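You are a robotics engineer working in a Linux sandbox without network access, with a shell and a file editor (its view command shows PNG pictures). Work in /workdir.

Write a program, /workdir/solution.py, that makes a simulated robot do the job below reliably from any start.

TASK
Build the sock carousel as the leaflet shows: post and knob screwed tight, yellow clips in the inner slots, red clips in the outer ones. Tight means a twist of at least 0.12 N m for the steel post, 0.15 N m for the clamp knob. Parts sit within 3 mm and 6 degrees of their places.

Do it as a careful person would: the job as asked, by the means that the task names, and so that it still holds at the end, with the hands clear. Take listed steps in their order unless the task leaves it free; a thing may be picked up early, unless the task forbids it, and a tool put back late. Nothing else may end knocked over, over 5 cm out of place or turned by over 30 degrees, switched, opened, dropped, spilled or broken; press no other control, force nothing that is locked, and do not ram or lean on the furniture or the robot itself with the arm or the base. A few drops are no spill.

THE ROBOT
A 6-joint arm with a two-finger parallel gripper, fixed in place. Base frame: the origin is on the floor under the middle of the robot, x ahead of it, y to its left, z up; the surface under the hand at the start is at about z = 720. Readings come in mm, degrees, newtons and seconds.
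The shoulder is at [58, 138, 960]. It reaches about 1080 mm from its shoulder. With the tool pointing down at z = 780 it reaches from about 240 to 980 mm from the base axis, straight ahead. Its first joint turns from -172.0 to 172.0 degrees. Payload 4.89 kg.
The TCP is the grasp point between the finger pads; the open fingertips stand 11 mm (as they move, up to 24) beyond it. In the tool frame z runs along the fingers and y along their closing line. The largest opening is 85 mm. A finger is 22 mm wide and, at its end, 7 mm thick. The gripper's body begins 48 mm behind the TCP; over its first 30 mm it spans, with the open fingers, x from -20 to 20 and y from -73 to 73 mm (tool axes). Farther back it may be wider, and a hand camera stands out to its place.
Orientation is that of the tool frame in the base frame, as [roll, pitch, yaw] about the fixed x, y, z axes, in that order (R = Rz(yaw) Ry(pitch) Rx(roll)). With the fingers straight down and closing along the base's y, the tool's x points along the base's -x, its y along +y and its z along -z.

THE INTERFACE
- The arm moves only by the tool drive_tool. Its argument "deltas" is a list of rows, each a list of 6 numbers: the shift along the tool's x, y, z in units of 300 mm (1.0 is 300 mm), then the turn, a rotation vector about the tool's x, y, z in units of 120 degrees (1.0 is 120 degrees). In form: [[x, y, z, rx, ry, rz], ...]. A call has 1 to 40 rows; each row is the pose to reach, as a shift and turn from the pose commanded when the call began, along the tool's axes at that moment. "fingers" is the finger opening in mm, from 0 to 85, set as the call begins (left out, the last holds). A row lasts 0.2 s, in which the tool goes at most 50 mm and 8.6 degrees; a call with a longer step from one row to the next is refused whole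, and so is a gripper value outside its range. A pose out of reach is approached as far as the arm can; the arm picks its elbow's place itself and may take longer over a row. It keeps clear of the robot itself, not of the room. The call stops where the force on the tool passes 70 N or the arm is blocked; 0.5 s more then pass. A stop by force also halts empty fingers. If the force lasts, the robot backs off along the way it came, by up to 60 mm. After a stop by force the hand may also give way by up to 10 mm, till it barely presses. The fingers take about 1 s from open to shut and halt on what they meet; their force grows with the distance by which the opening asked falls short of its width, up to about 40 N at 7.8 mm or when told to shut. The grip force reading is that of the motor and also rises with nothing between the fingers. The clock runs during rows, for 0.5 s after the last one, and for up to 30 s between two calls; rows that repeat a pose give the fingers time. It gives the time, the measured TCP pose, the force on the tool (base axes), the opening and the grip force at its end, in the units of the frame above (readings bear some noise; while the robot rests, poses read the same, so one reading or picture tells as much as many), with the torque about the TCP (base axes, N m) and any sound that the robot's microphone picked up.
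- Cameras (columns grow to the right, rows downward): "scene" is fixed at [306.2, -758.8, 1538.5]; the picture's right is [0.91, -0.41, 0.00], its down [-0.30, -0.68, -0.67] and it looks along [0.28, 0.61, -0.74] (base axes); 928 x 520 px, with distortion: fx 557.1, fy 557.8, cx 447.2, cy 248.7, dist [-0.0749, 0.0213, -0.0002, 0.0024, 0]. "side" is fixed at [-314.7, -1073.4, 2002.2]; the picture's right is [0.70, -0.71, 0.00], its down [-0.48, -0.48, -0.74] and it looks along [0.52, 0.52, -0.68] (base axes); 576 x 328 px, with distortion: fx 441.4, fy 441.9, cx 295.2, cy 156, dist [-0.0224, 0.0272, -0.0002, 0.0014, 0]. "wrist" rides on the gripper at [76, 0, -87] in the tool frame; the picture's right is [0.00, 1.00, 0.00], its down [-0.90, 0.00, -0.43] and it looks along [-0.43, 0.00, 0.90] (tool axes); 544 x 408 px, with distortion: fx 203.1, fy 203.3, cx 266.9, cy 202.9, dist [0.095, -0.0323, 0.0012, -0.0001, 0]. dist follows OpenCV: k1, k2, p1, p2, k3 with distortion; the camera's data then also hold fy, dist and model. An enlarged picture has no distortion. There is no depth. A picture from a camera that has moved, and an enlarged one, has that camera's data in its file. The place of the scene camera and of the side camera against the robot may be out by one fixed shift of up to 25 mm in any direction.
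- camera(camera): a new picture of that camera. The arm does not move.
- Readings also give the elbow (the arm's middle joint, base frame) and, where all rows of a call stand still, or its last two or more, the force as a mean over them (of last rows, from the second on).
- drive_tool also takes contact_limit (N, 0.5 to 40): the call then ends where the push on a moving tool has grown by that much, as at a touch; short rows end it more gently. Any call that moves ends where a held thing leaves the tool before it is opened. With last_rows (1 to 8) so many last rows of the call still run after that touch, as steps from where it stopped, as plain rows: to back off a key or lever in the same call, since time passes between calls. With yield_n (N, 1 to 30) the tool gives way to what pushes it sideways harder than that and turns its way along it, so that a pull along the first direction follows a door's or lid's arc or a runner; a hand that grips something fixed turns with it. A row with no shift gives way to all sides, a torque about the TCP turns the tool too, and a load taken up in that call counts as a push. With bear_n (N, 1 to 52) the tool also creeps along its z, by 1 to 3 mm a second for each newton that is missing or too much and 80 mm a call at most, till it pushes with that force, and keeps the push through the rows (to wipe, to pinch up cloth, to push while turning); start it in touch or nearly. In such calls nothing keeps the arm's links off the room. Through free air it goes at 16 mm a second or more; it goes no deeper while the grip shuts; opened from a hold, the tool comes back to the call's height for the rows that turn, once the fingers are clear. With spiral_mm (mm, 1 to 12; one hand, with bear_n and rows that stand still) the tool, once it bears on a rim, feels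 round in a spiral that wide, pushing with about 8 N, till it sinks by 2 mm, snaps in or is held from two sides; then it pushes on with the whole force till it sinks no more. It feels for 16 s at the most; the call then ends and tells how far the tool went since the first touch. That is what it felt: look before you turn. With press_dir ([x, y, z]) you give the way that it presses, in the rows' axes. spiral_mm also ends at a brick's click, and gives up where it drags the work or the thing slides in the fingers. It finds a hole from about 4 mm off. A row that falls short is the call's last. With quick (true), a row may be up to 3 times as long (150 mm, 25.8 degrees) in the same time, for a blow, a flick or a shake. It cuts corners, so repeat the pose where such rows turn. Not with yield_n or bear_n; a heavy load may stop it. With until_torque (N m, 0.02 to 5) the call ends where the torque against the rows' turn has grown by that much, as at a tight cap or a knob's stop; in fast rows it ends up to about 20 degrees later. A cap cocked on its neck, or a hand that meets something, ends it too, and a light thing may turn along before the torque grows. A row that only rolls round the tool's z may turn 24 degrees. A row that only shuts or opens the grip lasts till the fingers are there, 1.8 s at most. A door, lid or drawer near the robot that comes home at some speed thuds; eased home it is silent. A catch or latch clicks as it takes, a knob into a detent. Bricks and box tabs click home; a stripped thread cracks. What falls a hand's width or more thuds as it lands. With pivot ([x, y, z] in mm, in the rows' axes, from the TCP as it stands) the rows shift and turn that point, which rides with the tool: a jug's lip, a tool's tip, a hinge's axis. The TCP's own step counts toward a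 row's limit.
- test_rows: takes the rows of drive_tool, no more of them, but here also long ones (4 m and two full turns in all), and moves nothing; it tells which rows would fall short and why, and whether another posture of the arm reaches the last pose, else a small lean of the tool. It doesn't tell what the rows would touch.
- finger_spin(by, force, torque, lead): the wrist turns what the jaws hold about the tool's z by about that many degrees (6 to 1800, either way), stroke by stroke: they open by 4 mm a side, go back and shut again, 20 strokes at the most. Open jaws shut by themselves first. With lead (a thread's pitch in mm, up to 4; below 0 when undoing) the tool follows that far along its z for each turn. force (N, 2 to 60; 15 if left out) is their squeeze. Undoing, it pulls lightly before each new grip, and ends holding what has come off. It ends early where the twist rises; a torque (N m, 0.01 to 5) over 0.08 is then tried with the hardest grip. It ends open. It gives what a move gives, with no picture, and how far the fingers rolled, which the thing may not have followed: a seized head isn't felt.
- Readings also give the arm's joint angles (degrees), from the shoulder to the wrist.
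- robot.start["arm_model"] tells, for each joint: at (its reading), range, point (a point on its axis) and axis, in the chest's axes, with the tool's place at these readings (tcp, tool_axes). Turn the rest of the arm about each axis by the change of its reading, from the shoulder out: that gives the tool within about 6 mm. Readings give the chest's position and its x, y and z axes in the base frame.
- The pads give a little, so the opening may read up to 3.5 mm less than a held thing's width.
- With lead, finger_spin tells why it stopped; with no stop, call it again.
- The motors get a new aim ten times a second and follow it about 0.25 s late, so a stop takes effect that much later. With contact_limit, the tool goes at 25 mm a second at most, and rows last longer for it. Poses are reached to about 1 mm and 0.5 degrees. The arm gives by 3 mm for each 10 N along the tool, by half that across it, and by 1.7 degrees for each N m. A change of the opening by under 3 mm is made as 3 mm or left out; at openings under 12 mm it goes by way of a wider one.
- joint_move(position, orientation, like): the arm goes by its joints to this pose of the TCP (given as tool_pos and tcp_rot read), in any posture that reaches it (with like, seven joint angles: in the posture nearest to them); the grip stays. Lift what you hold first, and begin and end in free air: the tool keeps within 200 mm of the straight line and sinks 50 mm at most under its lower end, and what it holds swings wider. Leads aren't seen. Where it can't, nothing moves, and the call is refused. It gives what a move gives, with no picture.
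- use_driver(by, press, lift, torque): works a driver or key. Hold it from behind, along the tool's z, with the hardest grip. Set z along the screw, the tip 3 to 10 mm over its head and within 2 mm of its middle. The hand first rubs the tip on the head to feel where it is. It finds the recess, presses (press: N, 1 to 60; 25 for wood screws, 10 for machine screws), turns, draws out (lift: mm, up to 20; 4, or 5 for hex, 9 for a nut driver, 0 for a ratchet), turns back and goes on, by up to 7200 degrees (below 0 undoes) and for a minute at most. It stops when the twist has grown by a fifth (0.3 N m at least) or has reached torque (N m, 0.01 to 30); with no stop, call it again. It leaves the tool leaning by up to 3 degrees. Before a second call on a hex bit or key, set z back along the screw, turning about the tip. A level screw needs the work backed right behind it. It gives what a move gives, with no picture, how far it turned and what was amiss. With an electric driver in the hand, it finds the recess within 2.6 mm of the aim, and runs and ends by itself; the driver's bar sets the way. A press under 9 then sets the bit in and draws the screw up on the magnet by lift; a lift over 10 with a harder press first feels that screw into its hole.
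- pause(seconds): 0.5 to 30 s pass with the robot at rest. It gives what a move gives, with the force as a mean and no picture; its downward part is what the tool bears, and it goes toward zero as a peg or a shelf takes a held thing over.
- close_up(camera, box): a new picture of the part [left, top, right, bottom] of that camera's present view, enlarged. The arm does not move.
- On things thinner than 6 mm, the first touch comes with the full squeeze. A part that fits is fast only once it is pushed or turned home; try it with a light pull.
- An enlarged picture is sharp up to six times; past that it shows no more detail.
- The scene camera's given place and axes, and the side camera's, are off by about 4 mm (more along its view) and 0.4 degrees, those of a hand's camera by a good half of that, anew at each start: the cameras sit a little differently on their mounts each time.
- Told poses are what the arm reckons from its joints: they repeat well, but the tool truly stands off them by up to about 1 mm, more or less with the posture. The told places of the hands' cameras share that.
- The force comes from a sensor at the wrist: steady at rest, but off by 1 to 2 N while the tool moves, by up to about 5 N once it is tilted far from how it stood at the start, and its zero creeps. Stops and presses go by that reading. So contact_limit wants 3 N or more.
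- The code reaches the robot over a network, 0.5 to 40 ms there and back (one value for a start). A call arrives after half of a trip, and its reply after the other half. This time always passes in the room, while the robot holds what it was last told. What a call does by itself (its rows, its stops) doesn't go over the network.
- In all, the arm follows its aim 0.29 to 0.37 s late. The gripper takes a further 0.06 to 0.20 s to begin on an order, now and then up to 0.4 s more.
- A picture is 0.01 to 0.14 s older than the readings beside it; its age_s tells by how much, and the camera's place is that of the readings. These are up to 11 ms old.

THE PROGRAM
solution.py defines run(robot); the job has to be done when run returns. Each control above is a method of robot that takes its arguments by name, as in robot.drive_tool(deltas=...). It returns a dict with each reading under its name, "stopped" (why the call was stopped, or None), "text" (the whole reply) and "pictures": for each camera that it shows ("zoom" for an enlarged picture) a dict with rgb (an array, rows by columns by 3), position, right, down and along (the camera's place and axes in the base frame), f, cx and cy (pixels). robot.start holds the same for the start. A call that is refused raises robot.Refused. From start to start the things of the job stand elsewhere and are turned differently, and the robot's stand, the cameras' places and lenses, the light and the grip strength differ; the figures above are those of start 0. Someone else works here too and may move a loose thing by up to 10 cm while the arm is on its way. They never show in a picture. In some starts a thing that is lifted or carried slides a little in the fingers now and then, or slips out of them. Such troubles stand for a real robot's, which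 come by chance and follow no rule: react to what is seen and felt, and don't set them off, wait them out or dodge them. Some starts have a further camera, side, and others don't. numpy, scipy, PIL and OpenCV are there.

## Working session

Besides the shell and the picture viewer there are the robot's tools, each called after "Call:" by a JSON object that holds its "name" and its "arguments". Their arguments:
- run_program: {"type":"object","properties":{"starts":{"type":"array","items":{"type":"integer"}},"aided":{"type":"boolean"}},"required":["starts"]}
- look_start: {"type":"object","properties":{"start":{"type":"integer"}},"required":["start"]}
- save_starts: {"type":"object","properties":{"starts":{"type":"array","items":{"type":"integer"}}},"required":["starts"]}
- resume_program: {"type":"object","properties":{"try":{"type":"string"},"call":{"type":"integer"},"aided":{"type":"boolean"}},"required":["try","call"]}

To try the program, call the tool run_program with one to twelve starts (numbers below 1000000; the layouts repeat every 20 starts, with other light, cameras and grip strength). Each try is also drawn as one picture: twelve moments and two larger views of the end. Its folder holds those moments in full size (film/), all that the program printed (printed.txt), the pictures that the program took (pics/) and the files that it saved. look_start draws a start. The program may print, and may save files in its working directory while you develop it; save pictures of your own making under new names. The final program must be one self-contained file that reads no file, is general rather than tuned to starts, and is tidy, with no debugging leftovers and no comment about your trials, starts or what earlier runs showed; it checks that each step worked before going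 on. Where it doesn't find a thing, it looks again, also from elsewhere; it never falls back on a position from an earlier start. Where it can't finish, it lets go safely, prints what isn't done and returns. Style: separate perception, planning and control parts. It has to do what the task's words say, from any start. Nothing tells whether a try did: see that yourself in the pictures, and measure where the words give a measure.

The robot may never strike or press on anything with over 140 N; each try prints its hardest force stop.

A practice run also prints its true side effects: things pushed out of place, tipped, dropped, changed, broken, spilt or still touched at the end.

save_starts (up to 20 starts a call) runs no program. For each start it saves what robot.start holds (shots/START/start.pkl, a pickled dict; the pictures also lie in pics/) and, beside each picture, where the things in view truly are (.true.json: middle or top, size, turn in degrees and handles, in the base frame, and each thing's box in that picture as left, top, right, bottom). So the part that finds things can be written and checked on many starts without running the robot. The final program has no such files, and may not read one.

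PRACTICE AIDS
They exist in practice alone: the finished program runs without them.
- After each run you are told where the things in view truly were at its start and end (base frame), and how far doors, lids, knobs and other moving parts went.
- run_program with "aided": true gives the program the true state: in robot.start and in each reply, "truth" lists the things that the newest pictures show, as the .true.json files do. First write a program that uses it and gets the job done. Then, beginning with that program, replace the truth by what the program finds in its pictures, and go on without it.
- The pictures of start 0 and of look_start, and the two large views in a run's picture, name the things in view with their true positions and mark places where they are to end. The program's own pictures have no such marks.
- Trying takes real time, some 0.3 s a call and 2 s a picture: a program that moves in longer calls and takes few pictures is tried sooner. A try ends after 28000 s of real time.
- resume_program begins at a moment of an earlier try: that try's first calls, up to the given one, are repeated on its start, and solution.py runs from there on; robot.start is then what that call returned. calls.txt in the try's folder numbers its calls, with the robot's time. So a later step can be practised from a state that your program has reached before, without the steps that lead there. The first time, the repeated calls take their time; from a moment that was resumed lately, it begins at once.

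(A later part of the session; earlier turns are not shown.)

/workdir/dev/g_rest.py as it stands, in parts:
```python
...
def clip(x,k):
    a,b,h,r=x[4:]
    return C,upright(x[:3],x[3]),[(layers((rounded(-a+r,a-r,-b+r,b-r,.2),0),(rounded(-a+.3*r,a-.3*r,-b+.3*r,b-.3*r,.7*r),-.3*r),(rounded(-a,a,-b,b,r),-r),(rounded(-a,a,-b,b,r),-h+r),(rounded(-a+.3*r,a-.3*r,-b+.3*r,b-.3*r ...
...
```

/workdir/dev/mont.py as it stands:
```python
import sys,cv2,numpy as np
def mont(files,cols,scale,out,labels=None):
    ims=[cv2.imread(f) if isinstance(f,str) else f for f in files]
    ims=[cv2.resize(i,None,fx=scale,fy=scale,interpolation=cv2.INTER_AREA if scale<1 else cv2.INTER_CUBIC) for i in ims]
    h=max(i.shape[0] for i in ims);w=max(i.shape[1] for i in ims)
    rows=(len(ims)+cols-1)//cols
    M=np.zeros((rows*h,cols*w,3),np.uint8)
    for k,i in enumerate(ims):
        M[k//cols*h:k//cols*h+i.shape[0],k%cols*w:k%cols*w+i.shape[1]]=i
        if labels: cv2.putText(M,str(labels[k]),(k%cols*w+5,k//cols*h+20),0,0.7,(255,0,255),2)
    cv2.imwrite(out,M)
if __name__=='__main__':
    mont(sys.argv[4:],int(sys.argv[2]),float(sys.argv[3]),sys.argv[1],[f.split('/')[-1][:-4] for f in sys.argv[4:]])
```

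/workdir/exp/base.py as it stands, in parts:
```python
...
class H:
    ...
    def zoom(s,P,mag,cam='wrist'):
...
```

View /tmp/v/a.png

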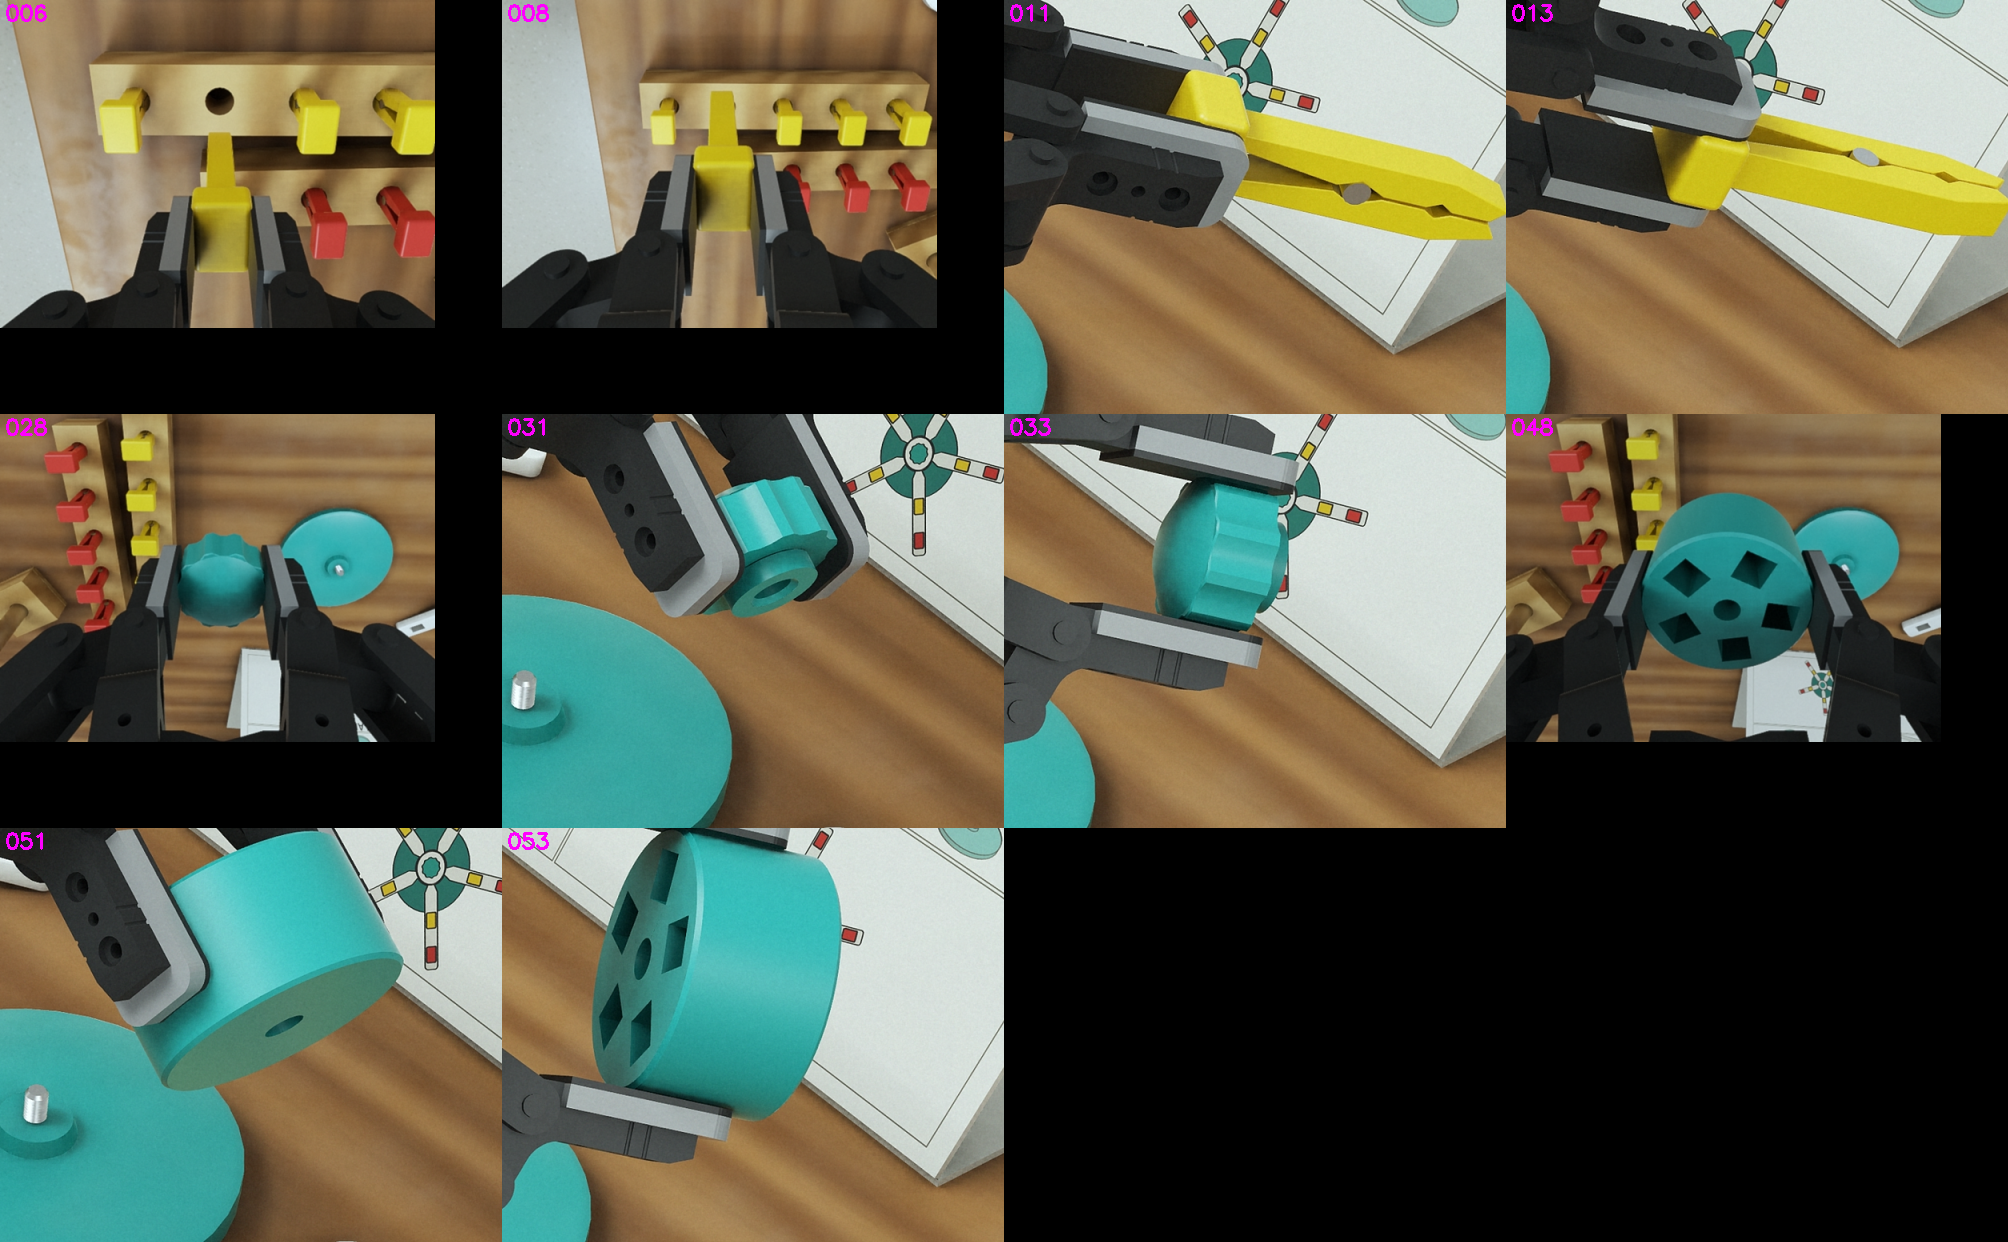

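```bash
cd /workdir
python3 - <<'E'
import sys,glob,cv2,numpy as np; sys.path.insert(0,'dev')
from mont import mont
out=[];lab=[]
for k in (0,1,2,5,9,13,15,18):
    H=np.zeros((200,400))
    ws=[]
    for f in sorted(glob.glob(f'runs/008_start{k}/pics/*zoom.png')):
        im=cv2.GaussianBlur(cv2.imread(f).astype(np.float32)/255,(0,0),1)
        hsv=cv2.cvtColor(im,cv2.COLOR_BGR2HSV)
        h=(hsv[...,0]+20)%360
        H+=np.histogram2d(hsv[...,1].ravel(),h.ravel(),[200,400],[[0,1],[0,100]])[0]
        w=im[(hsv[...,1]<.25)&(hsv[...,2]>.8)]
        if len(w)>500: ws.append(np.median(w,0)[::-1])
    print(k,(np.median(ws,0)*255).round())
    v=cv2.applyColorMap(np.clip(np.log1p(H)*32,0,255).astype(np.uint8)[::-1],cv2.COLORMAP_INFERNO)
    for x in range(0,400,40): cv2.line(v,(x,0),(x,200),(90,90,90),1); cv2.putText(v,str(x//4-20),(x+1,195),0,.35,(255,255,255))
    for y in range(0,200,40): cv2.line(v,(0,y),(400,y),(90,90,90),1)
    out.append(v);lab.append(k)
mont(out,4,1,'/tmp/v/a.png',lab)
for k in range(20):
    im=cv2.imread(f'shots/{k}/pics/000_wrist.png').astype(np.float32)/255
    hsv=cv2.cvtColor(im,cv2.COLOR_BGR2HSV); m=(hsv[...,1]>.4)&(hsv[...,0]<50)&(hsv[...,2]>.25)
    print(k,np.percentile(hsv[m][:,0],[5,50,80]).round(1),np.percentile(hsv[m][:,1],[50]).round(2),end=' | ')
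E
```

```text
0 [210. 209. 201.]
1 [212. 200. 192.]
2 [221. 211. 195.]
5 [212. 196. 176.]
9 [215. 210. 201.]
13 [216. 214. 207.]
15 [216. 202. 185.]
18 [211. 205. 193.]
0 [27.4 31.1 33.7] [0.56] | 1 [23.2 25.7 27.3] [0.62] | 2 [23.7 26.7 29.1] [0.6] | 3 [28.3 32.6 35.3] [0.51] | 4 [25.8 28.3 29.6] [0.6] | 5 [24.2 26.3 27.4] [0.65] | 6 [23.7 25.7 27.2] [0.61] | 7 [25.4 28.4 30.7] [0.56] | 8 [26.2 29.2 31.4] [0.57] | 9 [24.1 26.7 28.7] [0.56] | 10 [23.8 27.1 28.7] [0.61] | 11 [24.9 28.7 31.5] [0.56] | 12 [24.  26.5 28.2] [0.64] | 13 [24.7 28.5 30.7] [0.55] | 14 [24.6 27.2 29. ] [0.6] | 15 [23.7 26.9 28.5] [0.62] | 16 [24.  26.7 27.9] [0.59] | 17 [29.  32.2 35.3] [0.5] | 18 [25.  27.3 28.9] [0.59] | 19 [25.  27.  28.9] [0.61] | 
```

View /tmp/v/a.png

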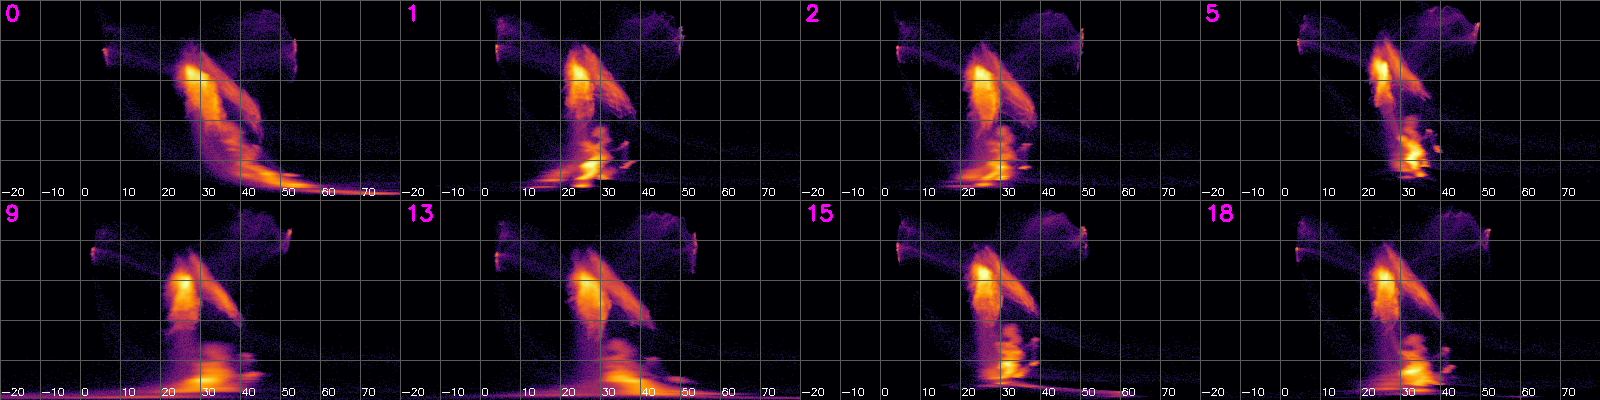

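```bash
cd /workdir; python3 - <<'E'
import sys,glob,cv2,numpy as np; sys.path.insert(0,'dev')
from mont import mont
out=[];lab=[]
sets=[(k,sorted(glob.glob(f'runs/008_start{k}/pics/*zoom.png'))) for k in (0,1,5,9,13,15)]+[(17,[f for f in sorted(glob.glob('runs/004_start17/pics/*zoom.png'))]),(3,['shots/3/pics/000_wrist.png'])]
for k,fs in sets:
    H=np.zeros((200,400))
    ims=[cv2.GaussianBlur(cv2.imread(f).astype(np.float32)/255,(0,0),1) for f in fs]
    px=np.vstack([i[::2,::2].reshape(-1,3) for i in ims]); w=px[(px.min(1)>.7*px.max(1))&(px.max(1)>.55)&(px.max(1)<.97)]
    g=np.median(w/w.mean(1,keepdims=True),0); print(k,g[::-1])
    for im in ims:
        hsv=cv2.cvtColor(im/g,cv2.COLOR_BGR2HSV)
        h=(hsv[...,0]+20)%360
        H+=np.histogram2d(hsv[...,1].ravel(),h.ravel(),[200,400],[[0,1],[0,100]])[0]
    v=cv2.applyColorMap(np.clip(np.log1p(H*6/len(fs))*32,0,255).astype(np.uint8)[::-1],cv2.COLORMAP_INFERNO)
    for x in range(0,400,40): cv2.line(v,(x,0),(x,200),(90,90,90),1); cv2.putText(v,str(x//4-20),(x+1,195),0,.35,(255,255,255))
    for y in range(0,200,40): cv2.line(v,(0,y),(400,y),(90,90,90),1)
    out.append(v);lab.append(k)
mont(out,4,1.2,'/tmp/v/a.png',lab)
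E
```

```text
0 [1.0404637 1.0212891 0.9387377]
1 [1.0927669  0.9959038  0.91176176]
5 [1.1168774  1.009017   0.87400746]
9 [1.0479647 1.0016409 0.9505739]
13 [1.0391123 1.0071173 0.9522147]
15 [1.0911134 1.0045373 0.9040399]
17 [1.0473411 1.0182996 0.9302627]
3 [0.9981518  1.0152427  0.98622453]
```

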